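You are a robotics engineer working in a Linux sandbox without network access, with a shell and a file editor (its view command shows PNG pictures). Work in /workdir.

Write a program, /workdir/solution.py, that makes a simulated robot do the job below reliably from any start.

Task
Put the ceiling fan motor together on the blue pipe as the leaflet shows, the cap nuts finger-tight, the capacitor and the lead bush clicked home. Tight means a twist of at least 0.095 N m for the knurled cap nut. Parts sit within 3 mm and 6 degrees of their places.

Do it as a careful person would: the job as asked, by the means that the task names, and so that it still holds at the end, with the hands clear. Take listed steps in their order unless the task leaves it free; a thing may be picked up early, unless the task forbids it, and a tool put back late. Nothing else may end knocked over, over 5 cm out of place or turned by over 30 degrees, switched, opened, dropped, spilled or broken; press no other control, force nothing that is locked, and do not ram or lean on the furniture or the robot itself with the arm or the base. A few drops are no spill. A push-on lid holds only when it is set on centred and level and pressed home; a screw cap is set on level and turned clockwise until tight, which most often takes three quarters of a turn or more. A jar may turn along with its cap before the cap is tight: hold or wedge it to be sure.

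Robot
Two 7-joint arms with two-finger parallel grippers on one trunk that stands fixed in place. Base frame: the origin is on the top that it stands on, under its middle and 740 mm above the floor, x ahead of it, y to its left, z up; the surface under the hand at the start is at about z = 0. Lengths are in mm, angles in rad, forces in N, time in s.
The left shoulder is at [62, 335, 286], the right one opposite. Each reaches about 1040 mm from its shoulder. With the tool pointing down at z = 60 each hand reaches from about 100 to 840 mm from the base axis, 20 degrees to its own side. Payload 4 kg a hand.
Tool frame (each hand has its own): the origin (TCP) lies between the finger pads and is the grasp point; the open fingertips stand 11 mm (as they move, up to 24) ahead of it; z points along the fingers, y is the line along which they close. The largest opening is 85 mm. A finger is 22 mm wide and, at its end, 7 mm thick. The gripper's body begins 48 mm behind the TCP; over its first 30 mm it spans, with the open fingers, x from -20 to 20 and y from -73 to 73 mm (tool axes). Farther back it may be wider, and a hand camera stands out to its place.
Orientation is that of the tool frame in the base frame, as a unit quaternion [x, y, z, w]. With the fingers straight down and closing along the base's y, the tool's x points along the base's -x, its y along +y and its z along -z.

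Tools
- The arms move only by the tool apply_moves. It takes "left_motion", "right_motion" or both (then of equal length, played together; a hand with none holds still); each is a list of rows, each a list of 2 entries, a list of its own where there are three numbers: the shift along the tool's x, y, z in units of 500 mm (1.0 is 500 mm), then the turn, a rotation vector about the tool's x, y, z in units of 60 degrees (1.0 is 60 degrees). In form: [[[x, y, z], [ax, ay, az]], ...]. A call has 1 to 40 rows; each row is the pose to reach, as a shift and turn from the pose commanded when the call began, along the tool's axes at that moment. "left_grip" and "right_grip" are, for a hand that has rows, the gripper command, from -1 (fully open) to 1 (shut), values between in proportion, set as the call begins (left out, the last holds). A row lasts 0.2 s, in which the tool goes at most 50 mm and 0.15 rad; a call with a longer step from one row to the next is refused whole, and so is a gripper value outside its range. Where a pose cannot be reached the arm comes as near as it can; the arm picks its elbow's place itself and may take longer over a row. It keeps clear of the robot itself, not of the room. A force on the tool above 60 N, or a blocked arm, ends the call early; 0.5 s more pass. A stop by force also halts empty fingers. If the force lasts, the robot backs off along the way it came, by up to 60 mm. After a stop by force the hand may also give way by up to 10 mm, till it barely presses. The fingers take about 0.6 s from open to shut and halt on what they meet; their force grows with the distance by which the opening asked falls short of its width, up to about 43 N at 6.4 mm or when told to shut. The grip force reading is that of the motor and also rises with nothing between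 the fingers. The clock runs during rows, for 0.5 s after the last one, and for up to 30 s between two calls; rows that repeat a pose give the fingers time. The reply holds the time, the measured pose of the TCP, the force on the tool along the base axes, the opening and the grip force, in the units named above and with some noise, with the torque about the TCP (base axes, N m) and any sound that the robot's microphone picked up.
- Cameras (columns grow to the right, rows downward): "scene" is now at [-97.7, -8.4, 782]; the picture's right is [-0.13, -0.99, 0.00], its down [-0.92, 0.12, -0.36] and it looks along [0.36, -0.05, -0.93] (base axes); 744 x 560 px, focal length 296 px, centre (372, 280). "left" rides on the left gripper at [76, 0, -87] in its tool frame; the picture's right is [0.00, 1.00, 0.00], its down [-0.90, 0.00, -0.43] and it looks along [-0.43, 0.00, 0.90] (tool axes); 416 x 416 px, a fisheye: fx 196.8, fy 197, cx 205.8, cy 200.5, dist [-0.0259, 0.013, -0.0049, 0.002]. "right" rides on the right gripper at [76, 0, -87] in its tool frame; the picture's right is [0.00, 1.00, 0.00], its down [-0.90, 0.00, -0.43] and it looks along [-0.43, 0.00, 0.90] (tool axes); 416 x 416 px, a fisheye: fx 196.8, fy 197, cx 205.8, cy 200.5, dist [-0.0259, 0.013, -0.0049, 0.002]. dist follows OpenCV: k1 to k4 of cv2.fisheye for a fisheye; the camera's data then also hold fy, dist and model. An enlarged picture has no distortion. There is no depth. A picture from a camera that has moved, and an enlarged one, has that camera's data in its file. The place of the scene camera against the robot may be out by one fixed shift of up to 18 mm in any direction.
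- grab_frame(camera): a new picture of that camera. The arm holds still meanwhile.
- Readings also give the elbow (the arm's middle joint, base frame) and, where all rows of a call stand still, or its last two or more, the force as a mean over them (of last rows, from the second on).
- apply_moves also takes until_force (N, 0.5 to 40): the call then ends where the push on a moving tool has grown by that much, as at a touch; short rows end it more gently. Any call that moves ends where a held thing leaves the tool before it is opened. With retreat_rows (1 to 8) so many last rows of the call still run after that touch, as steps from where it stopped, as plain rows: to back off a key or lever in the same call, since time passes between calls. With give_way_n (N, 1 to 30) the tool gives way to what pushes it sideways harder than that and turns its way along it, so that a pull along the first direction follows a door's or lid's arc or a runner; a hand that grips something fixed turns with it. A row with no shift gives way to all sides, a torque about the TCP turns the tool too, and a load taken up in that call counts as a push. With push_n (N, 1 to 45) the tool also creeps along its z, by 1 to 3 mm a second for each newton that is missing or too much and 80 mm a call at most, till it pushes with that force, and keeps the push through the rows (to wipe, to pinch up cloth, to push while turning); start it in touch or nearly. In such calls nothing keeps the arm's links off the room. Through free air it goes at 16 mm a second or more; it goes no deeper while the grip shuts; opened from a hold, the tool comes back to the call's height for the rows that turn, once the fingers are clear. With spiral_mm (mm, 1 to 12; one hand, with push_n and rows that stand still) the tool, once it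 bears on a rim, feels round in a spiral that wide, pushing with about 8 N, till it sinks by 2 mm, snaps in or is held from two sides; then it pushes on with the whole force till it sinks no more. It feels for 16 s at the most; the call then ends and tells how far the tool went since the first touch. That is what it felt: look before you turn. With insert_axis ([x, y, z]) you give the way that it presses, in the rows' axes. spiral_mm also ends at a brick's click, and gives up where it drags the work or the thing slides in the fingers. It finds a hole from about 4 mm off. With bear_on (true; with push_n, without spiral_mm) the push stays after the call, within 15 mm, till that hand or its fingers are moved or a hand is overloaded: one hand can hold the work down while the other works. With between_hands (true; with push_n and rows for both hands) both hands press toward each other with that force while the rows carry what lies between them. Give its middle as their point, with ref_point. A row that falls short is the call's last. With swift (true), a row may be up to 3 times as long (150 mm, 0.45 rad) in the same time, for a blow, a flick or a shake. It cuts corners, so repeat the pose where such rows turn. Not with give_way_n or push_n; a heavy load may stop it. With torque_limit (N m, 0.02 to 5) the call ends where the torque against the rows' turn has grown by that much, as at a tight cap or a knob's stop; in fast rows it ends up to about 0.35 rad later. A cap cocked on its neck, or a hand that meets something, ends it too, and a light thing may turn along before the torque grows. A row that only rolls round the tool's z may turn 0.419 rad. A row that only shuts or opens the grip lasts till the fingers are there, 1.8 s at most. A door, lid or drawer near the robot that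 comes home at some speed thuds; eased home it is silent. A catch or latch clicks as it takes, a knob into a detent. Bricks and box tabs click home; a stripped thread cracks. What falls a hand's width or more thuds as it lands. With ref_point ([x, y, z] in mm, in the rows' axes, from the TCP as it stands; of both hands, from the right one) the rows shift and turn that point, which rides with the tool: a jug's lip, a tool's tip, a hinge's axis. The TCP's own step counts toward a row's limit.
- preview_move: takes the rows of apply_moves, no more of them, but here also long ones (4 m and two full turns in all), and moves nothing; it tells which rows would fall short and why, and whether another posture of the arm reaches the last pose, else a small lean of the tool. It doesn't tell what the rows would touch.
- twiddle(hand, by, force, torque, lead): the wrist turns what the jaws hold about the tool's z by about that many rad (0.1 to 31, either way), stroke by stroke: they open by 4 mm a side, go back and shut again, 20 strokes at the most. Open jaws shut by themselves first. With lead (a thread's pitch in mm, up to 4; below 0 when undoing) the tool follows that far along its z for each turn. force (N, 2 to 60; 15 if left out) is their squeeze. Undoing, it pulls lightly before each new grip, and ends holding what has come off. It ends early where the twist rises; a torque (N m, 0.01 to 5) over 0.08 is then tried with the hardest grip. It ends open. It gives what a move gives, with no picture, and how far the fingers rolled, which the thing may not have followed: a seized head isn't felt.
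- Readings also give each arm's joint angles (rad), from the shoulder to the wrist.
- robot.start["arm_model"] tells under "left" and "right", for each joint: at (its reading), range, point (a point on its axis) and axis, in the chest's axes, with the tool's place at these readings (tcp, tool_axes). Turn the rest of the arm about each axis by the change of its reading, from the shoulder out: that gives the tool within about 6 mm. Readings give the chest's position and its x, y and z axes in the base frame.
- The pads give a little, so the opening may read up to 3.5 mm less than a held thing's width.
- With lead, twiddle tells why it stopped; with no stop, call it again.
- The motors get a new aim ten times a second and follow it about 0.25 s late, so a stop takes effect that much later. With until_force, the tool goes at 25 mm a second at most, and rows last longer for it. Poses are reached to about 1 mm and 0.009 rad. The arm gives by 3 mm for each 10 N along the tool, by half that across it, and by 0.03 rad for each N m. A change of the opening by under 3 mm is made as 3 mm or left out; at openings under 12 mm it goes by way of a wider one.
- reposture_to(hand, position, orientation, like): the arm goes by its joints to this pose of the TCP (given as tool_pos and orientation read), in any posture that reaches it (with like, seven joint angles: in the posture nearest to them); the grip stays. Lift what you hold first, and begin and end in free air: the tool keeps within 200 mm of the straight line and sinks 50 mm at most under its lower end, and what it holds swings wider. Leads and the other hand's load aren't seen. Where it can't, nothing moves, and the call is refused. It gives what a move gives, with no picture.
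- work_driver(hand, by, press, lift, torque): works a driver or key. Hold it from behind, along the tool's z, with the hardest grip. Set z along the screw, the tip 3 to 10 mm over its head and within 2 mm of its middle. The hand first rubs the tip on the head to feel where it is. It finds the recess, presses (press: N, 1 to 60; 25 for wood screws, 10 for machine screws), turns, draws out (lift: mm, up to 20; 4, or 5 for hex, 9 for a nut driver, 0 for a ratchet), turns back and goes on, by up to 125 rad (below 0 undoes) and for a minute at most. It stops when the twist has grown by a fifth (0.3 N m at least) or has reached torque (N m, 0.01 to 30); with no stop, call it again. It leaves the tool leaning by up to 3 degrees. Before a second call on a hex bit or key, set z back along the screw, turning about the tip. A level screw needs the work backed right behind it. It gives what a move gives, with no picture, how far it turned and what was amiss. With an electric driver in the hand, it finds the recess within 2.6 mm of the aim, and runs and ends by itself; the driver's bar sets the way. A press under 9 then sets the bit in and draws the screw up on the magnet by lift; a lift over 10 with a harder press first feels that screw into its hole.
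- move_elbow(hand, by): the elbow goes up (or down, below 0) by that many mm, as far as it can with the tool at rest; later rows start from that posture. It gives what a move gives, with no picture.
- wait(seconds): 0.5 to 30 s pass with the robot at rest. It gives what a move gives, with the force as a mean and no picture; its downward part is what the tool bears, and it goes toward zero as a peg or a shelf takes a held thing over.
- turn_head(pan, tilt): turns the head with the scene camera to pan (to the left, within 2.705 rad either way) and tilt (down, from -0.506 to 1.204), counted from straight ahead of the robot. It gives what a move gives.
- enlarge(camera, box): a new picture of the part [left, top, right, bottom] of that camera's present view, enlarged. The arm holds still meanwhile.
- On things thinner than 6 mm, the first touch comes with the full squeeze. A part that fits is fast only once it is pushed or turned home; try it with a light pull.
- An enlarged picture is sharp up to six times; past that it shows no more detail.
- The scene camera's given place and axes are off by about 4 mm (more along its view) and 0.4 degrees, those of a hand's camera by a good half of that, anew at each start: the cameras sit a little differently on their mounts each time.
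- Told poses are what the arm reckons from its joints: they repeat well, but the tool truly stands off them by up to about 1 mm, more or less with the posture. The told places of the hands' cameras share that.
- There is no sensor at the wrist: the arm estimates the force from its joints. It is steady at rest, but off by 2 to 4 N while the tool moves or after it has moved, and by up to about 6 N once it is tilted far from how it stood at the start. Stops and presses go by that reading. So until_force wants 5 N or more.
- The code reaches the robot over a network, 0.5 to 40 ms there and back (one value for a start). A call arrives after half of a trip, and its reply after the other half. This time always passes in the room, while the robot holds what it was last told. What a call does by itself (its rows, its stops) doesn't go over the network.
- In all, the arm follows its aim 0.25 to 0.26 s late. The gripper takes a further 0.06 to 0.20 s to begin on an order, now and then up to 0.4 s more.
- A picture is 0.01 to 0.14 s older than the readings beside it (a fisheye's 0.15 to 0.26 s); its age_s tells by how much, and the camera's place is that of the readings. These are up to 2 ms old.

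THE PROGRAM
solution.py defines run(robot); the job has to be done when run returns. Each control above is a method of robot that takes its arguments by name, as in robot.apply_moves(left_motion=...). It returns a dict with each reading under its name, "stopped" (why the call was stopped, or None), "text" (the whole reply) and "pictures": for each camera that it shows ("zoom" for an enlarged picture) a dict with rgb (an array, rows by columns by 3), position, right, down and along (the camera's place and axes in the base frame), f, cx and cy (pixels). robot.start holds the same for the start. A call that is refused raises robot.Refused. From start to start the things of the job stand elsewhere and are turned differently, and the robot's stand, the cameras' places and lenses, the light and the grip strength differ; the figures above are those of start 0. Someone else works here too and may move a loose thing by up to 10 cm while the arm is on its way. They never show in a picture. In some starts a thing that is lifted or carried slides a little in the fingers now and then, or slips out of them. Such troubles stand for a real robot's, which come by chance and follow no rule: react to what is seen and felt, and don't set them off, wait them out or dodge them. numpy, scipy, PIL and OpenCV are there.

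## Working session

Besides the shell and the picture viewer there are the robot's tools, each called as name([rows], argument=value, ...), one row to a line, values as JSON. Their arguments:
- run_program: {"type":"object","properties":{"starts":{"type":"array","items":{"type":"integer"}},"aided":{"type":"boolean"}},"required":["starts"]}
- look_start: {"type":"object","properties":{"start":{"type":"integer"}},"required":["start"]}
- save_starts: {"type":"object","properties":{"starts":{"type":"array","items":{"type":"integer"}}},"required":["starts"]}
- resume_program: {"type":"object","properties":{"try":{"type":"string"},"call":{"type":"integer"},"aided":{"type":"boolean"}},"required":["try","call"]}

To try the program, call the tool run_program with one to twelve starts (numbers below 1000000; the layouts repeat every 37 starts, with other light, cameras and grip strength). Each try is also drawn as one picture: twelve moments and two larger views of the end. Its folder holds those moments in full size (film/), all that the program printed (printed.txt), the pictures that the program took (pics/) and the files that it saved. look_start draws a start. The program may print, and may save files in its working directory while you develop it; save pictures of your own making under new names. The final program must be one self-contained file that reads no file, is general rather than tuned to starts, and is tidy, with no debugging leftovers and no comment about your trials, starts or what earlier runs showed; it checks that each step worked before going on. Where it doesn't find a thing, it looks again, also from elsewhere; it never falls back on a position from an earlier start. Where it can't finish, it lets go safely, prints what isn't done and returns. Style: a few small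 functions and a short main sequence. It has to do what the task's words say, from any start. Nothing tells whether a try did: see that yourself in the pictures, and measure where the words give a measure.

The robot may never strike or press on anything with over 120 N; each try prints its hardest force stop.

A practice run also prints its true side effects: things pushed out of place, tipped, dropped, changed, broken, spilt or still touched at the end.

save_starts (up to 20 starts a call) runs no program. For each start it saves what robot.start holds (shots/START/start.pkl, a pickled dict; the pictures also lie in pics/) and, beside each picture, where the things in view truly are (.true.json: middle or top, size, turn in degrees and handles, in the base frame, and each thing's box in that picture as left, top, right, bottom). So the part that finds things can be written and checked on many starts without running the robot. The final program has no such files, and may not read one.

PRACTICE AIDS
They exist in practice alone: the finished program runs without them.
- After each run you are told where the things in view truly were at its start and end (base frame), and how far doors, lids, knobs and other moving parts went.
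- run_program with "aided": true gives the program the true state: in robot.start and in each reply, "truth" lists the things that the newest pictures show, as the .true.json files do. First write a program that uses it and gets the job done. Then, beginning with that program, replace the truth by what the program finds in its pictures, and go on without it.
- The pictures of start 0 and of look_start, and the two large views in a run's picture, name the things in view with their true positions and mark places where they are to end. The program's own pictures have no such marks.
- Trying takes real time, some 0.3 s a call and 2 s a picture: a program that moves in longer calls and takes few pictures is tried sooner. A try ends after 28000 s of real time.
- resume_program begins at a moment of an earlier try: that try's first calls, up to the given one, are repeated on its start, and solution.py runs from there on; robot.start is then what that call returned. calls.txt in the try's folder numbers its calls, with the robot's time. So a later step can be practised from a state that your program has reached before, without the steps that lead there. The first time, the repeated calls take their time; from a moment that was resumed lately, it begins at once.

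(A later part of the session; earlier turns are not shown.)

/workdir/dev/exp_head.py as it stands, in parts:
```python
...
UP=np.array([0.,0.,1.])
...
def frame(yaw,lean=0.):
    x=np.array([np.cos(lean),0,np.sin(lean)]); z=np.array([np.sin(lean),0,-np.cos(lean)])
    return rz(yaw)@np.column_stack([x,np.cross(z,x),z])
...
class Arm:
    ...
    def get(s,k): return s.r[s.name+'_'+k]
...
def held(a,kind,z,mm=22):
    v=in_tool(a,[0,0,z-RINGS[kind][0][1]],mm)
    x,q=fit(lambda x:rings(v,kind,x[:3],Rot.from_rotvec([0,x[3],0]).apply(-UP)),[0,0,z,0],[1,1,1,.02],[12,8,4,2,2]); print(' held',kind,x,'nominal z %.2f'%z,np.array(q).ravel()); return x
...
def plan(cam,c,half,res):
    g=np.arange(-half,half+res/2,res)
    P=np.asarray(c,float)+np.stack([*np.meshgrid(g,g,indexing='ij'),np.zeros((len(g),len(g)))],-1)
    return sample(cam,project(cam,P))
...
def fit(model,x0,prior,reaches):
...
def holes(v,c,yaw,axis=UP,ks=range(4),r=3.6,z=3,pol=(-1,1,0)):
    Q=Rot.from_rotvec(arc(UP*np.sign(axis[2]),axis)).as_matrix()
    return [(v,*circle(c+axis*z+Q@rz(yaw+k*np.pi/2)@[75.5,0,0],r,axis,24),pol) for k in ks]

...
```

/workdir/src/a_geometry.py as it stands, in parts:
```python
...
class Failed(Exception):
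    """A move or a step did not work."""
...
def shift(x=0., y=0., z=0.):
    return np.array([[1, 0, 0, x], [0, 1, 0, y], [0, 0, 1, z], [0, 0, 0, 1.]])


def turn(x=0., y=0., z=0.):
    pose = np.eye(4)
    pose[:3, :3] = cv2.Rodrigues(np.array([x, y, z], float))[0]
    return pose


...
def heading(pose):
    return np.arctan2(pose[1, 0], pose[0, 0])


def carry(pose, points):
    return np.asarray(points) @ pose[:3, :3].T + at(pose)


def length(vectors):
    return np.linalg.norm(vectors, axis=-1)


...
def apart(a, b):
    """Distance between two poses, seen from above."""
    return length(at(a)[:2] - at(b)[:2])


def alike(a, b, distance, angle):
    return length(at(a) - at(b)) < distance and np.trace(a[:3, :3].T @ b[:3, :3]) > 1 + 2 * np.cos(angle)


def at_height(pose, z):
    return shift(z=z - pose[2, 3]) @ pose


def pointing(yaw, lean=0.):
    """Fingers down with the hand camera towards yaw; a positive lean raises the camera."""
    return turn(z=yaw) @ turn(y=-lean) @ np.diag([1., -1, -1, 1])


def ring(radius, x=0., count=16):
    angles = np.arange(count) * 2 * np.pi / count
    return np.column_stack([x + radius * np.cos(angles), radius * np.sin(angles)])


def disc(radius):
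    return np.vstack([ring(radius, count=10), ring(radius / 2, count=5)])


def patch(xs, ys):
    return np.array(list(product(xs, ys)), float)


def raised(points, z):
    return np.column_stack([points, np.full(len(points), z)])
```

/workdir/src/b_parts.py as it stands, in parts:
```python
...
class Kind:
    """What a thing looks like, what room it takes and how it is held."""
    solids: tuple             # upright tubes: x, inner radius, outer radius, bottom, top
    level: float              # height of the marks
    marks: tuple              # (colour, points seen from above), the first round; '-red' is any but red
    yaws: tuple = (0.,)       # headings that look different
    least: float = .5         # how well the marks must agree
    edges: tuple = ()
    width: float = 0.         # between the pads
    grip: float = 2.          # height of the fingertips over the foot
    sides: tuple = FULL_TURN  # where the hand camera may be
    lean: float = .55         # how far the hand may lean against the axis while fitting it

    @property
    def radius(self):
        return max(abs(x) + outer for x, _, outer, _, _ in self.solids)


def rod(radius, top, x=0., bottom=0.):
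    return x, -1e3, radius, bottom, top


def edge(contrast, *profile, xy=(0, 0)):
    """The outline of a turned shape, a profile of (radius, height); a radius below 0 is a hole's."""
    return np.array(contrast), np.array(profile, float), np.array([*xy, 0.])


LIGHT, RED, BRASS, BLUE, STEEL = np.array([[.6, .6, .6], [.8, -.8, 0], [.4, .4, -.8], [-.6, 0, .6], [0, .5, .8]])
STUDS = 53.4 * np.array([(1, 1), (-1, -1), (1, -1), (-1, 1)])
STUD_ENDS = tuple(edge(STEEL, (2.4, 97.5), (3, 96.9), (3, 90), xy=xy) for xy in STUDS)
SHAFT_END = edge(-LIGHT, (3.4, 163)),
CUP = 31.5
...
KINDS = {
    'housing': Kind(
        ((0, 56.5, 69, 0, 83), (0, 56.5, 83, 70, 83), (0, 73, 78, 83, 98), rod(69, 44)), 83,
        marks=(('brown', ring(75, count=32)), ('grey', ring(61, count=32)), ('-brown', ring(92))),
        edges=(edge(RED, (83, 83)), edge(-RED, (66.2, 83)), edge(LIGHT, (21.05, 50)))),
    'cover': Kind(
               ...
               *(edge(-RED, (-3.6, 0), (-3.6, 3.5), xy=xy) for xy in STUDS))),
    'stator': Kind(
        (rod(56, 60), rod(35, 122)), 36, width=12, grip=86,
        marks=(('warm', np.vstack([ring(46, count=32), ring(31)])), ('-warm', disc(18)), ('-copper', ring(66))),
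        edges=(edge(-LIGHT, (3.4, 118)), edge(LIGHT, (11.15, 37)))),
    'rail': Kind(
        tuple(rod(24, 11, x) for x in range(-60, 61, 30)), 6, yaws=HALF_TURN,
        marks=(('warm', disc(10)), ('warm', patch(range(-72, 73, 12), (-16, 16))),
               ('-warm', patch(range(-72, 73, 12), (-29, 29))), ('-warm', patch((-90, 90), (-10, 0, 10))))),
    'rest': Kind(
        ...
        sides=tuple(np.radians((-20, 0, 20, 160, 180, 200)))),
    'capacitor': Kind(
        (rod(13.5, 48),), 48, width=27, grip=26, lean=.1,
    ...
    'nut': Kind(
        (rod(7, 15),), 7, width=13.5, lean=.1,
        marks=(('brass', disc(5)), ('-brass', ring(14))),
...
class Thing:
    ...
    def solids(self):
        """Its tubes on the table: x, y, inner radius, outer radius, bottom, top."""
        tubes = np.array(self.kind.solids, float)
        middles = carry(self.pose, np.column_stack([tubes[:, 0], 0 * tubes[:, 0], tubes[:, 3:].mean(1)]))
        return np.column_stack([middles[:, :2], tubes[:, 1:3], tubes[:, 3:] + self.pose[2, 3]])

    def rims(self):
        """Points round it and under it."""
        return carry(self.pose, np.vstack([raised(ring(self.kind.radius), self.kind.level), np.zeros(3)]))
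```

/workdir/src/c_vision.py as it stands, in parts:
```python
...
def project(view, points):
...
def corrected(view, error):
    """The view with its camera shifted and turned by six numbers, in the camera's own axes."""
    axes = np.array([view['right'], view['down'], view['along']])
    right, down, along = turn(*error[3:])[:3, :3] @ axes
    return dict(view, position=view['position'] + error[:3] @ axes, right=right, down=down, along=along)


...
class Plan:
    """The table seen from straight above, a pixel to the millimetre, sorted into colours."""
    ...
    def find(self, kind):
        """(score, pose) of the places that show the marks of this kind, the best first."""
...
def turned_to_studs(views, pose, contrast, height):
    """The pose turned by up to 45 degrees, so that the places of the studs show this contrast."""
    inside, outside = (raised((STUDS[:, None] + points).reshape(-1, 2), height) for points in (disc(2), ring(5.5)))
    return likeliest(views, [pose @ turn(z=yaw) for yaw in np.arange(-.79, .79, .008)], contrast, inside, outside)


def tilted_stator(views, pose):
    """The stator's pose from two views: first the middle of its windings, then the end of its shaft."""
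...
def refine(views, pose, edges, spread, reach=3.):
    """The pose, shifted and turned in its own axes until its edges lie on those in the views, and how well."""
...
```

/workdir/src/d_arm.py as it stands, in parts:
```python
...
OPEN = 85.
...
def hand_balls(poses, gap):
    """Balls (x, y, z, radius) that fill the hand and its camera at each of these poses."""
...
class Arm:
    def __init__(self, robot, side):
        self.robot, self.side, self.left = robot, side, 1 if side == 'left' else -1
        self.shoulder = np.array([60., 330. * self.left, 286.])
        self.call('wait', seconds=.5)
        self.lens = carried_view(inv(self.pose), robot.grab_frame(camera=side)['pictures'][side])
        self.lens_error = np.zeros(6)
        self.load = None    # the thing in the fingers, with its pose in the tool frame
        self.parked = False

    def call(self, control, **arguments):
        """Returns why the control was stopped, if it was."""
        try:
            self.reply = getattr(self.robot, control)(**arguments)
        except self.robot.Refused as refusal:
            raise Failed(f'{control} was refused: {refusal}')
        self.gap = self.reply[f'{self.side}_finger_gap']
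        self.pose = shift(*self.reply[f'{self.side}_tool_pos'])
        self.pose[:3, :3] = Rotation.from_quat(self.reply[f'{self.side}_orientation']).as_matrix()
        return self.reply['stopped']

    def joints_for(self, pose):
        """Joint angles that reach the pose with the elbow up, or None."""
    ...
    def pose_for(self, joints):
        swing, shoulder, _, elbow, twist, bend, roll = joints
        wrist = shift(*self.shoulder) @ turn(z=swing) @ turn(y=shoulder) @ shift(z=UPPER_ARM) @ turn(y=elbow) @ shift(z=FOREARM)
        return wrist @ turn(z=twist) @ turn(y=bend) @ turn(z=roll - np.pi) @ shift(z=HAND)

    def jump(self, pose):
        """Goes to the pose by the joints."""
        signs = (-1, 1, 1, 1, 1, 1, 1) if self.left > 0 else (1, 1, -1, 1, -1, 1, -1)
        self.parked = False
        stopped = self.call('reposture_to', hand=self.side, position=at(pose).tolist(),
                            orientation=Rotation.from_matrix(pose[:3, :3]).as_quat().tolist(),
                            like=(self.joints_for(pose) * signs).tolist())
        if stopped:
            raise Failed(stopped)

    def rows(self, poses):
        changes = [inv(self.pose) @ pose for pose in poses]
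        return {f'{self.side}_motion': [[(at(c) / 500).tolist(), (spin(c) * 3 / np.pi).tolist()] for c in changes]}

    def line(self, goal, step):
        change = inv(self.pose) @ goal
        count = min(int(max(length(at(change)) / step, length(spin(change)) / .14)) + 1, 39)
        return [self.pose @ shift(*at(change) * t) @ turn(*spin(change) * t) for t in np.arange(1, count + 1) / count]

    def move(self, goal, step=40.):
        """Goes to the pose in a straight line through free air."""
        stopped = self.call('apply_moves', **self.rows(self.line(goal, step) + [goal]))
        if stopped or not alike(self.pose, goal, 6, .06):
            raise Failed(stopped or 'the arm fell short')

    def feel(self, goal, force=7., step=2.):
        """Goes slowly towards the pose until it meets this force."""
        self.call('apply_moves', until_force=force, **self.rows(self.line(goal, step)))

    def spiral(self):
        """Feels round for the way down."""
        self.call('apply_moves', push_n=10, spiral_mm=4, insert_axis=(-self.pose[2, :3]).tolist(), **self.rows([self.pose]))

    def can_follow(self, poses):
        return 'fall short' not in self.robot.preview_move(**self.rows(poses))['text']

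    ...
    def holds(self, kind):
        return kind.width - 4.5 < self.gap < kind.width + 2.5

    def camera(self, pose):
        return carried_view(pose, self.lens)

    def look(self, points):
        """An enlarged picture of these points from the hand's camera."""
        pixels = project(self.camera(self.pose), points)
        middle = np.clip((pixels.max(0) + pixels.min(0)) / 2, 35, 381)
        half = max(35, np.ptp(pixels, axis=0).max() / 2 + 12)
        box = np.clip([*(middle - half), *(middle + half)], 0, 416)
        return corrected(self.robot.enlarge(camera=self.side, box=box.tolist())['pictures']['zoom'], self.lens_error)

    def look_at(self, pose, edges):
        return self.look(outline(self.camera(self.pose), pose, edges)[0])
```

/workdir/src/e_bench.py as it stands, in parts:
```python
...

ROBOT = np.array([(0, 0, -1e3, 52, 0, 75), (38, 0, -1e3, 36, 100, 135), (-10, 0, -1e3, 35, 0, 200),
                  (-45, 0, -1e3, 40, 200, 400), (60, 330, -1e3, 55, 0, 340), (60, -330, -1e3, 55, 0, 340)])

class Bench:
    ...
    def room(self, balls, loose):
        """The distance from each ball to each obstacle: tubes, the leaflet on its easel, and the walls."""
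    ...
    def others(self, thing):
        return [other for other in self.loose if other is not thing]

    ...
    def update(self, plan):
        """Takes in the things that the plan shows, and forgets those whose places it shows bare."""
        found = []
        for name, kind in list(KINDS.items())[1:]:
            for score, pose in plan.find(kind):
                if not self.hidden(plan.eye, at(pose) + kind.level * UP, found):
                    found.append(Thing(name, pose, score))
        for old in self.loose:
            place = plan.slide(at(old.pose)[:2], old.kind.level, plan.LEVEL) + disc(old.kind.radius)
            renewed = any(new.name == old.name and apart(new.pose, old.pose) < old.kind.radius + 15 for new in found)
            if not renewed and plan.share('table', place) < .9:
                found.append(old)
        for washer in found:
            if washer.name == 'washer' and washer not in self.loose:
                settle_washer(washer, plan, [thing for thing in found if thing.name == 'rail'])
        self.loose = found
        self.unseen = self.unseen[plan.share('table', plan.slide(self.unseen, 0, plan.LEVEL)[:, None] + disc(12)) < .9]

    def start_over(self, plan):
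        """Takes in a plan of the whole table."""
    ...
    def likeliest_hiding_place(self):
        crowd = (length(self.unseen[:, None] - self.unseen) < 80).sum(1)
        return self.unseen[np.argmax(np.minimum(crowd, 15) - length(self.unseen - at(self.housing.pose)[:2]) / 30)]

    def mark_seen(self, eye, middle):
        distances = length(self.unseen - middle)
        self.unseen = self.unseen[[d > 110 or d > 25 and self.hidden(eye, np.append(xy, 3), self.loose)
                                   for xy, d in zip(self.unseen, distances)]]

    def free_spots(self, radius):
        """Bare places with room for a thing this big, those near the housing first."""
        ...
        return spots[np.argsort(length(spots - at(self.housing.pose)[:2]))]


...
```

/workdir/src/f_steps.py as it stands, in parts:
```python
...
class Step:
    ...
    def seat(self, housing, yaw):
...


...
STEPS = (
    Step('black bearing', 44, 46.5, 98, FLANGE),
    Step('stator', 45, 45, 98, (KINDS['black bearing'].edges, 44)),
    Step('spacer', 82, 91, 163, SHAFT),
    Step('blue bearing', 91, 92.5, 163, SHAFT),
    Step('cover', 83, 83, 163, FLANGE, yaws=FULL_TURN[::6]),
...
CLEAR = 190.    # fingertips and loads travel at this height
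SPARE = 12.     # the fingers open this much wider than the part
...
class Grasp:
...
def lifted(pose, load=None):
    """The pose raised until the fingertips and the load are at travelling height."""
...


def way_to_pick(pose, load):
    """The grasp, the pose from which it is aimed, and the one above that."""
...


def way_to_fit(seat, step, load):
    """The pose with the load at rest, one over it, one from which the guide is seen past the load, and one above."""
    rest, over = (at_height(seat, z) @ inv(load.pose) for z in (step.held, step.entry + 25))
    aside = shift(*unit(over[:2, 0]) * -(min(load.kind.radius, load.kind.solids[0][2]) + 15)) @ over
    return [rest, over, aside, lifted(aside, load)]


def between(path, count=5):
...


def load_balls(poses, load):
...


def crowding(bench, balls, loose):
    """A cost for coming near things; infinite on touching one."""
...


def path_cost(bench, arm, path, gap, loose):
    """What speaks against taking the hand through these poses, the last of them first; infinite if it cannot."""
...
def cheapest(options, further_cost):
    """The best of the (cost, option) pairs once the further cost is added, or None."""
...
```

```bash
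cd /workdir; python3 - <<'E'
p='src/b_parts.py'; s=open(p).read()
def rep(a,b):
    global s
    assert a in s,a
    s=s.replace(a,b)
rep("# upright tubes: x, inner radius","# upright tubes: x, y, inner radius")
rep("    marks: tuple              # (colour","    marks: tuple = ()         # (colour")
rep("max(abs(x) + outer for x, _, outer, _, _ in self.solids)","max(np.hypot(x, y) + outer for x, y, _, outer, _, _ in self.solids)")
rep("def rod(radius, top, x=0., bottom=0.):\n    return x, -1e3, radius, bottom, top","def rod(radius, top, x=0., y=0., bottom=0.):\n    return x, y, -1e3, radius, bottom, top")
rep("((0, 56.5, 69, 0, 83), (0, 56.5, 83, 70, 83), (0, 73, 78, 83, 98), rod(69, 44)), 83,","(rod(69, 44), (0, 0, 56.5, 69, 0, 83), (0, 0, 56.5, 83, 70, 83), *(rod(3, 98, *xy, 83) for xy in STUDS),\n         *(rod(14, 4, x) for x in (-82, 82))), 83,")
rep("""    'stator': Kind(
        (rod(56, 60), rod(35, 122)), 36, width=12, grip=86,
        marks=(('warm', np.vstack([ring(46, count=32), ring(31)])), ('-warm', disc(18)), ('-copper', ring(66))),
        edges=(edge(-LIGHT, (3.4, 118)), edge(LIGHT, (11.15, 37)))),
""","""    'stator': Kind(
        (rod(56, 40), rod(7, 118)), 36, width=12, grip=86,
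        edges=(edge(-LIGHT, (3.4, 118)), edge(LIGHT, (11.15, 37)))),
    'leaning stator': Kind(
        (rod(56, 60), rod(35, 122)), 36, least=.42, width=12, grip=86,
        marks=(('warm', np.vstack([ring(46, count=32), ring(31)])), ('-warm', disc(18)), ('-copper', ring(66)),
               ('copper', np.zeros((0, 2))))),
""")
rep("('-copper', ring(66)),\n               ('copper', np.zeros((0, 2))))),","('-warm', ring(66)))),")
rep("(rod(7, 15),), 7, width=13.5, lean=.1,","(rod(7, 15),), 7, width=13.5, grip=3.5, lean=.1,")
rep("""        middles = carry(self.pose, np.column_stack([tubes[:, 0], 0 * tubes[:, 0], tubes[:, 3:].mean(1)]))
        return np.column_stack([middles[:, :2], tubes[:, 1:3], tubes[:, 3:] + self.pose[2, 3]])""","""        middles = carry(self.pose, raised(tubes[:, :2], 0))
        return np.column_stack([middles[:, :2], tubes[:, 2:4], tubes[:, 4:] + self.pose[2, 3]])""")
rep('"""Its tubes on the table: x, y, inner radius, outer radius, bottom, top."""','"""Its tubes in the base frame."""')
rep("""        return carry(self.pose, np.vstack([raised(ring(self.kind.radius), self.kind.level), np.zeros(3)]))""","""        rims = [raised(ring(outer, x, 12), min(top, 30)) for x, _, _, outer, _, top in self.kind.solids]
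        return carry(self.pose, np.vstack([*rims, np.zeros(3)]))""")
rep("edge(-LIGHT, (3.4, 163)),","edge(-LIGHT, (3.4, 162.7)),")
open(p,'w').write(s)
p='src/e_bench.py'; s=open(p).read()
rep("""ROBOT = np.array([(0, 0, -1e3, 52, 0, 75), (38, 0, -1e3, 36, 100, 135), (-10, 0, -1e3, 35, 0, 200),
                  (-45, 0, -1e3, 40, 200, 400), (60, 330, -1e3, 55, 0, 340), (60, -330, -1e3, 55, 0, 340)])""",
"""ROBOT = np.array([rod(52, 75), rod(34, 135, 36, bottom=100), rod(35, 200, -10), rod(40, 400, -45, bottom=200),
                  rod(52, 340, 60, 330), rod(52, 340, 60, -330)])""")
rep("""        for name, kind in list(KINDS.items())[1:]:
            for score, pose in plan.find(kind):
""","""        for name, kind in KINDS.items():
            for score, pose in plan.find(kind) if kind.marks and name != 'housing' else ():
""")
rep("any(new.name == old.name and apart","any(new.name.split()[-1] == old.name.split()[-1] and apart")
rep("""        return [other for other in self.loose if other is not thing]""","""        \"\"\"What the hand has to keep clear of when it takes this thing.\"\"\"
        return [other for other in self.loose if other is not thing and (thing.name, other.name) != ('washer', 'rail')]""")
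open(p,'w').write(s)
p='src/f_steps.py'; s=open(p).read()
rep("(min(load.kind.radius, load.kind.solids[0][2]) + 15)","(load.kind.solids[0][3] + 15)")
open(p,'w').write(s)
p='src/d_arm.py'; s=open(p).read()
rep("        self.call('wait', seconds=.5)\n","        self.heard_snap = False\n        self.call('wait', seconds=.5)\n")
rep("        return self.reply['stopped']\n","        self.heard_snap |= 'snap' in self.reply['text'].partition('heard:')[2]\n        return self.reply['stopped']\n")
rep("    def camera(self, pose):","    def foot(self):\n        \"\"\"How high the foot of the load is.\"\"\"\n        return (self.pose @ self.load.pose)[2, 3]\n\n    def camera(self, pose):")
open(p,'w').write(s)
E
cat > src/g_shop.py <<'E'
# ---------------------------------------------------------------- getting about

def porch(arm):
    return shift(330, 330 * arm.left, 340) @ pointing(0)


def route_room(bench, arm, poses):
    """The least room that the hand and its load have when going by the joints through these poses."""
    joints = [arm.joints_for(pose) for pose in poses]
    if any(q is None for q in joints):
        return -np.inf
    passed = [arm.pose_for(a + (b - a) * t) for a, b in zip(joints, joints[1:]) for t in np.linspace(0, 1, 25)]
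    balls = np.vstack([hand_balls(passed, arm.gap)] + ([load_balls(passed, arm.load)] if arm.load else []))
    return min(bench.room(balls, bench.loose).min(), (balls[:, 2] - balls[:, 3]).min() - 40)


def go(bench, arm, pose):
    """Takes a hand to a pose in free air, by a way round where the direct one is tight."""
    if alike(arm.pose, pose, 40, .2):
        return arm.move(pose)
    withdraw(arm, [])
    middle = shift(330, 120 * arm.left, 340) @ pointing(-.66 * arm.left)
    above = [shift(z=90) @ arm.pose, shift(z=90) @ pose]
    routes = [[], above[:1], above[1:], [middle], [porch(arm)], above, [above[0], middle, above[1]]]
    for point in max(routes, key=lambda route: min(20, route_room(bench, arm, [arm.pose, *route, pose]))) + [pose]:
        arm.jump(point)


def withdraw(arm, poses):
    """Backs out through these poses and up to travelling height, also where a move ends early."""
    for pose in poses + [None]:
        for _ in range(2):
            goal = lifted(arm.pose, arm.load) if pose is None else pose
            if not alike(arm.pose, goal, 6, .06):
                arm.call('apply_moves', **arm.rows(arm.line(goal, 40 if pose is None else 20) + [goal]))


def park(bench, arm):
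    """Takes a hand up, out of the way of the other one and of the head's view."""
    if not arm.parked:
        go(bench, arm, porch(arm)) if bench else arm.jump(porch(arm))
        arm.jump(shift(550, 330 * arm.left, 620) @ pointing(0, 1.3))
        arm.parked = True


def viewpoint(bench, arms, point, shunned=None):
    """An arm and a pose from which its camera sees the point, if need be well away from a shunned camera place."""
    options = []
    for arm, yaw, lean in product(arms, FULL_TURN[::2], (0, -.35, .35, .7)):
        tool = shift(z=CLEAR + 25) @ pointing(yaw, lean)
        eye, sight = arm.camera(tool)['position'], tool[:3, :3] @ (-.25, 0, 1)
        pose = shift(*(point - eye - sight * (point[2] - eye[2]) / sight[2])) @ tool
        eye = arm.camera(pose)['position']
        if shunned is None or length(eye - shunned) > 100:
            hidden = sum(bench.hidden(eye, point + (x, y, 0), bench.loose) for x, y in ring(10, count=4))
            options.append((6 * lean ** 2 + 4 * hidden, (arm, pose)))
    return cheapest(options, lambda option, _: path_cost(bench, option[0], [option[1]], OPEN, bench.loose))


# ---------------------------------------------------------------- measuring and fitting one part

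def check_hold(arm):
    """Looks how the load sits in the fingers, since it may have slid."""
    load, kind = arm.load, arm.load.kind
    pivot = shift(*carry(load.pose, (kind.grip + 5) * UP))
    view = arm.look_at(arm.pose @ load.pose, kind.edges)

    def slid(x):
        return pivot @ shift(*x[:3]) @ turn(*x[3:5]) @ inv(pivot) @ load.pose @ turn(z=x[5])

    def measure(spread, reach):
        x, quality = fit(lambda x: [(view, arm.pose @ slid(x), kind.edges)], spread, reach)
        points = raised(ring(kind.solids[0][3]), 0)
        return quality, length(carry(slid(x), points) - carry(load.pose, points)).max(), slid(x)

    quality, moved, pose = measure((.7, .2, .3, .005, .015, .02), 2.5)
    if quality < .3 or moved > 2:
        quality, moved, pose = max((quality - .05, moved, pose), measure((4, .3, 4, .005, .08, .08), 6), key=lambda m: m[0])
    if quality > .2 and moved > .8:
        load.pose = pose


def aimed_seat(bench, arm, step, seat):
    """The seat, corrected by a close look at the step's guide."""
    edges, height = step.guide
    expected = bench.housing.pose @ shift(z=height)
    found, quality = refine([arm.look_at(expected, edges)], expected, edges, (1.5, 1.5, .2, 0, 0, .03))
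    return found @ inv(expected) @ seat if quality > .2 else seat


def lower(arm, step, seat):
    """Lowers the load to its seat, and feels round for the way in if it comes to rest too high."""
    def tool(foot):
        return at_height(seat, foot) @ inv(arm.load.pose)

    arm.heard_snap = False
    arm.move(tool(step.entry + 25))
    arm.move(tool(step.entry + 4))
    arm.feel(tool(step.held - 2.5))
    for _ in range(2):
        if arm.foot() > step.held + 2:
            arm.spiral()
            if arm.foot() > step.held:
                arm.feel(shift(z=step.held - 2.5 - arm.foot()) @ arm.pose)
    if arm.foot() > step.held + 2:
        raise Failed(f'it came to rest {arm.foot() - step.held:.0f} mm too high')


def click(bench, arm, step):
    """Presses the load home, and turns the clip back if that has swung it round."""
    for force in 12, 20, 30:
        if not arm.heard_snap:
            arm.feel(shift(z=-16) @ arm.pose, force, 1)
    if not arm.heard_snap and arm.foot() > step.home + .8:
        raise Failed('it did not click')
    x, y, _ = at(inv(bench.housing.pose) @ arm.pose @ arm.load.pose)
    if step.name == 'capacitor' and abs(y) > 1.2:
        arm.move(bench.housing.pose @ turn(z=-np.arctan2(y, x)) @ inv(bench.housing.pose) @ arm.pose)


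def screw(arm, step):
    """Runs a nut down until it is tight; takes it off again if it binds early or never."""
    for _ in range(5):
        stopped = arm.call('twiddle', hand=arm.side, by=25, force=15, torque=.15, lead=.8)
        if stopped:
            break
    if stopped and 'torque' in stopped and arm.foot() < step.home + 2.5:
        return
    for _ in range(4):
        arm.call('twiddle', hand=arm.side, by=-25, force=30, lead=-.8)
        arm.grip(0)
        arm.feel(shift(z=step.entry + 8 - arm.foot()) @ arm.pose)
        if arm.foot() > step.entry + 6:
            break
    raise Failed('it did not run down tight')


def is_seated(arm, thing):
    edges = thing.kind.edges
    found, quality = refine([arm.look_at(thing.pose, edges)], thing.pose, edges, (1, 1, 1.5, 0, 0, .03))
    return quality > .2 and alike(found, thing.pose, 3, .09)


# ---------------------------------------------------------------- the fitter

class Fitter:
    def __init__(self, robot):
        self.robot, self.arms = robot, [Arm(robot, 'left'), Arm(robot, 'right')]
        self.head_error, self.bench = np.zeros(3), None
        self.tried = []    # tool poses that were used in vain in this step
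        self.misses = 0    # how often the part in the hand would not go in

    def holder(self):
        return next((arm for arm in self.arms if arm.load), None)

    def doubt(self, pose):
        return 25 * sum(alike(pose, tried, 50, .6) for tried in self.tried)

    def travel(self, arm, pose):
        for other in self.arms:
            if other is not arm:
                park(self.bench, other)
        if arm.parked:
            arm.jump(porch(arm))
        go(self.bench, arm, pose)

    def head_view(self, points):
        pixels = project(self.head, points)
        box = np.clip([pixels.min(0), pixels.max(0)], 0, self.head['rgb'].shape[1::-1]).ravel()
        view = self.robot.enlarge(camera='scene', box=box.tolist())['pictures']['zoom']
        return dict(view, position=view['position'] + self.head_error)

    def table_plan(self):
        for arm in self.arms:
            park(self.bench, arm)
        self.robot.turn_head(pan=0, tilt=1.204)
        self.head = self.robot.grab_frame(camera='scene')['pictures']['scene']
        tiles = [self.head_view(raised(middle + patch((-265, 265), (-255, 255)), 0))
                 for middle in patch((110, 620), (-440, 40, 520))]
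        return Plan(tiles + [dict(self.head, position=self.head['position'] + self.head_error)], (-200, -750), (1000, 800))

    def survey(self):
        self.bench.start_over(self.table_plan())

    def prepare(self):
        """Finds the housing, learns from it how the three cameras sit, and then finds the parts."""
        self.bench = Bench(self.table_plan())
        housing = self.bench.housing
        view = self.head_view(carry(housing.pose, raised(ring(100), 83)))
        from_head = refine([view], housing.pose, housing.kind.edges, (6, 6, 12, 0, 0, 0), 4)[0]
        for arm in self.arms:
            self.calibrate(arm)
        self.head_error += at(housing.pose) - at(from_head)
        self.survey()

    def calibrate(self, arm):
        """Looks at the empty housing from four sides: that gives its place and the error of the hand's camera."""
        housing, views = self.bench.housing, []
        away = at(housing.pose) - arm.shoulder
        for twist, back, height in (-2.36, 0, 215), (-.79, 70, 200), (.79, 0, 135), (2.36, 0, 215):
            pose = shift(*at(housing.pose)[:2], height) @ pointing(np.arctan2(away[1], away[0]) + twist) @ shift(x=-back)
            if arm.joints_for(pose) is not None:
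                self.travel(arm, pose)
                views.append(arm.look(carry(housing.pose, raised(ring(90 if views else 120), 83))))
            if len(views) == 1:
                for _, found in Plan(views, at(housing.pose)[:2] - 200, at(housing.pose)[:2] + 200).find(housing.kind)[:1]:
                    housing.pose = found @ turn(z=heading(housing.pose))
        if len(views) > 2:
            x, quality = fit(lambda x: [(corrected(view, x[:6]), shift(*x[6:]) @ housing.pose, housing.kind.edges)
                                        for view in views], (2, 2, 2, .004, .004, .004, 4, 4), 6)
            if quality < .3:
                raise Failed('the housing does not look as it should')
            arm.lens_error += x[:6]
            views = [corrected(view, x[:6]) for view in views]
            pose = turned_to_studs(views, shift(*x[6:]) @ housing.pose, STEEL, 97)
            housing.pose = refine(views, pose, STUD_ENDS, (0, 0, 0, 0, 0, .02), 2)[0]

    def look_around(self, arm, xy):
        arm.grip(OPEN)
        self.bench.update(Plan([arm.look(raised(xy + ring(150), 0))], xy - 190, xy + 190))

    def search(self):
        """Looks into one of the places that no camera has seen yet."""
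        xy = self.bench.likeliest_hiding_place()
        self.bench.unseen = self.bench.unseen[length(self.bench.unseen - xy) > 25]
        choice = viewpoint(self.bench, self.arms, np.append(xy, 5))
        if choice:
            self.travel(*choice)
            self.look_around(choice[0], xy)
            self.bench.mark_seen(choice[0].camera(choice[0].pose)['position'], xy)

    def plan_fit(self, arm, load, step):
        """The seat, turned as suits the arm best, or None if the load cannot be fitted as it is held."""
        if load.name != step.name or -load.pose[2, 2] < np.cos(load.kind.lean):
            return None
        seats = [step.seat(self.bench.housing.pose, yaw) for yaw in step.yaws]
        options = [(self.doubt(seat @ inv(load.pose)), seat) for seat in seats]
        return cheapest(options, lambda seat, _: path_cost(
            self.bench, arm, way_to_fit(seat, step, load), load.kind.width + SPARE, self.bench.loose))

    def plan_grasp(self, step):
        """The best way to take a part for this step, or None."""
        def further_cost(grasp, limit):
            arm, others = grasp.arm, self.bench.others(grasp.thing)
            load = Thing(step.name if grasp.part.name == 'leaning stator' else grasp.part.name, inv(grasp.grip))
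            path = way_to_pick(grasp.pose, load)
            cost = path_cost(self.bench, arm, path, load.kind.width + SPARE, others)
            if cost < limit:
                eye = arm.camera(path[1])['position']
                cost += min(30, crowding(self.bench, load_balls(between(path)[1:], load), others))
                cost += 3 * sum(self.bench.hidden(eye, point, others) for point in grasp.thing.rims()[:12:3])
            return cost + 12 * (cost < limit and self.plan_fit(arm, load, step) is None)

        things = [thing for thing in self.bench.loose if thing.name.endswith(step.name)
                  and sum(apart(thing.pose, tried) < 30 for tried in self.tried) < 4]
        return cheapest([(cost + 20 * (1 - thing.score) + self.doubt(part.pose @ grip), Grasp(arm, thing, part, grip))
                         for thing in things for cost, part, grip in ways_to_hold(thing) for arm in self.arms], further_cost)

    def study(self, arm, thing):
        """Finds what a plan does not show: how the stator leans and where the cover has its holes."""
        points = carry(thing.pose, np.vstack([raised(ring(85), 20), raised(ring(45), 20 + thing.kind.grip)]))
        if thing.name == 'cover':
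            views = [arm.look(points)]
            pose = refine(views, thing.pose, thing.kind.edges[:1], (3, 3, 0, 0, 0, 0), 5)[0]
            thing.pose = turned_to_studs(views, pose, -RED, 2)
        if thing.name == 'leaning stator':
            views = [arm.look(points)]
            choice = viewpoint(self.bench, [arm], at(thing.pose) + 70 * UP, views[0]['position'])
            if choice:
                self.travel(*choice)
                views.append(arm.look(points))
            thing.name = 'stator'
            thing.pose = refine(views, tilted_stator(views, thing.pose), thing.kind.edges, (2, 2, 2, .03, .03, 0), 4)[0]

    def sight(self, step):
        """Finds a part for the step, looks at it and its neighbours from above and plans the grasp."""
        looked = None
        for _ in range(60):
            grasp = self.plan_grasp(step)
            if grasp and looked is not None and apart(grasp.thing.pose, looked) < 60:
                self.study(self.arms[self.arms[0].parked], grasp.thing)
                return self.plan_grasp(step) or grasp
            if grasp:
                looked = grasp.thing.pose
                self.travel(grasp.arm, way_to_pick(grasp.pose, Thing(grasp.part.name, inv(grasp.grip)))[-1])
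                self.look_around(grasp.arm, at(looked)[:2])
            elif looked is None and len(self.bench.unseen):
                self.search()
            else:
                break
        self.survey()
        raise Failed('it was not found where it can be taken')

    def pick(self, step):
        grasp = self.sight(step)
        arm, part, kind = grasp.arm, grasp.part, grasp.part.kind
        path = way_to_pick(grasp.pose, Thing(part.name, inv(grasp.grip)))
        self.tried.append(grasp.pose)
        self.travel(arm, path[2])
        if not arm.can_follow(path[1::-1]):
            raise Failed('the arm cannot get there')
        arm.grip(kind.width + SPARE)
        try:
            arm.move(path[1])
            if kind.edges:
                view = arm.look_at(part.pose, kind.edges)
                part.pose, quality = refine([view], part.pose, kind.edges, GRASP_SPREAD.get(part.name, (2, 2, .1, 0, 0, .03)))
                if quality < .3:
                    raise Failed('it is not there as expected')
            arm.move(grasp.pose @ shift(z=-30))
            arm.feel(grasp.pose, 8, 4)
            if not alike(arm.pose, grasp.pose, 2.5, .03):
                raise Failed('the fingers met something')
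            arm.grip(0)
            if not arm.holds(kind):
                arm.grip(kind.width + SPARE)
                raise Failed('the fingers did not get it')
            self.take_over(grasp)
        finally:
            withdraw(arm, [arm.pose @ shift(z=-60)] if arm.load else path[1:2])
        if not arm.holds(kind):
            raise Failed('it slipped out')

    def take_over(self, grasp):
        """Notes the part as held; the closing pads have centred it."""
        pose = inv(grasp.arm.pose) @ grasp.part.pose
        grasp.arm.load = Thing(grasp.part.name, shift(y=-(inv(grasp.arm.pose) @ grasp.pose)[1, 3]) @ pose)
        self.bench.loose.remove(grasp.thing)
        self.tried.pop()
        self.misses = 0

    def set_down(self, arm):
        """Stands the load on a free place where both hands can take it from straight above."""
        load, options = arm.load, []
        for rank, xy in enumerate(self.bench.free_spots(load.kind.radius)[:80]):
            awkward = sum(a.joints_for(shift(*xy, z) @ pointing(0)) is None for a in self.arms for z in (25, 275))
            poses = [shift(*xy) @ turn(z=yaw) @ inv(load.pose) for yaw in FULL_TURN]
            options += [(.05 * rank + 5 * awkward + self.doubt(pose), pose) for pose in poses]
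        pose = cheapest(options, lambda pose, _: path_cost(
            self.bench, arm, [pose, lifted(pose, load)], load.kind.width + SPARE, self.bench.loose))
        if pose is None:
            raise Failed('there is no place to set it down')
        self.tried.append(pose)
        self.travel(arm, lifted(pose, load))
        if not arm.can_follow([pose]):
            raise Failed('the arm cannot get there')
        try:
            arm.move(shift(z=14) @ pose)
            arm.feel(shift(z=-5) @ pose, 6)
            if arm.foot() > 6:
                raise Failed('it met something on the way down')
            standing = arm.pose @ load.pose
            arm.grip(load.kind.width + SPARE + 6)
            arm.load = None
            self.bench.loose.append(Thing(load.name, shift(*at(standing)[:2]) @ turn(z=heading(standing))))
            self.tried.pop()
        finally:
            withdraw(arm, [])

    def put(self, arm, step, seat):
        path = way_to_fit(seat, step, arm.load)
        self.tried.append(seat @ inv(arm.load.pose))
        self.misses += 1
        self.travel(arm, path[3])
        try:
            arm.move(path[2])
            check_hold(arm)
            aimed = aimed_seat(self.bench, arm, step, seat)
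            lower(arm, step, aimed)
            if step.finish == 'click':
                click(self.bench, arm, step)
            if step.finish == 'screw':
                screw(arm, step)
            arm.grip(arm.load.kind.width + SPARE)
            arm.load, fitted = None, Thing(step.name, shift(*at(aimed) - at(seat)) @ seat)
            withdraw(arm, [shift(z=50) @ arm.pose])
        finally:
            withdraw(arm, [])
        self.confirm(arm, fitted)

    def confirm(self, arm, fitted):
        """Looks whether the part sits in its place, from other sides too if it does not seem to."""
        for _ in range(3):
            if is_seated(arm, fitted):
                return self.bench.fixed.append(fitted)
            top = carry(fitted.pose, (fitted.kind.level + 8) * UP)
            self.travel(*viewpoint(self.bench, [arm], top, arm.camera(arm.pose)['position']) or (arm, arm.pose))
        self.survey()
        raise Failed('it is not to be seen in its place')

    def recover(self):
        arm = self.holder()
        if arm:
            arm.call('wait', seconds=1)
            if not arm.holds(arm.load.kind):
                arm.load = None
                self.survey()

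    def install(self, step):
        self.tried = []
        for _ in range(16):
            arm = self.holder()
            try:
                if not arm:
                    self.pick(step)
                elif self.misses < 3 and (seat := self.plan_fit(arm, arm.load, step)) is not None:
                    return self.put(arm, step, seat)
                else:
                    self.set_down(arm)
            except Failed as trouble:
                print(f'{step.name}: {trouble}')
                self.recover()
        raise Failed(f'the {step.name} could not be fitted')

    def stand_clear(self):
        """Sets down what is still held and takes both hands away."""
        for arm in self.arms:
            try:
                if arm.load:
                    self.set_down(arm)
                park(self.bench, arm)
            except Failed as trouble:
                print(f'{arm.side} hand: {trouble}')


GRASP_SPREAD = {'stator': (1, 1, 1, .015, .015, 0), 'capacitor': (2, 2, 1, 0, 0, 0)}


def run(robot):
    fitter, steps = Fitter(robot), list(STEPS)
    try:
        fitter.prepare()
        while steps:
            fitter.install(steps[0])
            steps.pop(0)
    except Failed as trouble:
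        print(f'Stopped, since {trouble}. Not fitted:', ', '.join(step.name for step in steps))
    fitter.stand_clear()
E
python3 -c "exec(open('/workdir/dev/lib.py').read())"; wc -l src/*; ls shots | tr '\n' ' '; ls shots/0 shots/0/pics; python3 -c "
import json;d=json.load(open('/workdir/shots/0/pics/000_scene.true.json'));print(type(d)); print(d if not isinstance(d,list) else d[:2])" | cut -c1-900
```

```text
   93 src/a_geometry.py
  130 src/b_parts.py
  207 src/c_vision.py
  127 src/d_arm.py
   89 src/e_bench.py
  130 src/f_steps.py
  438 src/g_shop.py
 1214 total
0 1 10 11 12 13 14 15 16 17 18 19 2 3 4 5 6 7 8 9 shots/0:
pics
start.pkl

shots/0/pics:
000_left.json
000_left.png
000_left.true.json
000_right.json
000_right.png
000_right.true.json
000_scene.json
000_scene.png
000_scene.true.json
<class 'dict'>
{'time_s': 0.0, 'things': [{'name': 'black-sealed bearing', 'centre': [115.0, -56.0, 5.0], 'size': [32.0, 32.0, 10.0], 'yaw': -91.0, 'tilt': 0, 'foot_top_z': [0.0, 10.0], 'box': [376, 301, 387, 313]}, {'name': 'rewound fan stator', 'centre': [302.0, -177.0, 62.0], 'size': [110.0, 110.0, 118.0], 'yaw': -136.0, 'tilt': 19, 'foot_top_z': [-19.0, 142.0], 'box': [395, 216, 433, 254]}, {'name': 'brass spacer', 'centre': [323.0, -408.0, 5.0], 'size': [22.0, 22.0, 9.0], 'yaw': 39.0, 'tilt': 0, 'foot_top_z': [0.0, 9.0], 'box': [482, 223, 491, 231]}, {'name': 'blue-sealed bearing', 'centre': [323.0, -303.0, 6.0], 'size': [35.0, 35.0, 11.0], 'yaw': 82.0, 'tilt': 0, 'foot_top_z': [0.0, 11.0], 'box': [446, 225, 459, 237]}, {'name': 'brown top cover', 'centre': [396.0, 238.0, 12.0], 'size': [166.0, 166.0, 24.0], 'yaw': -87.0, 'tilt': 0, 'foot_top_z': [0.0, 24.0], 'box': [245, 208, 300, 256]}, {'name':
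```

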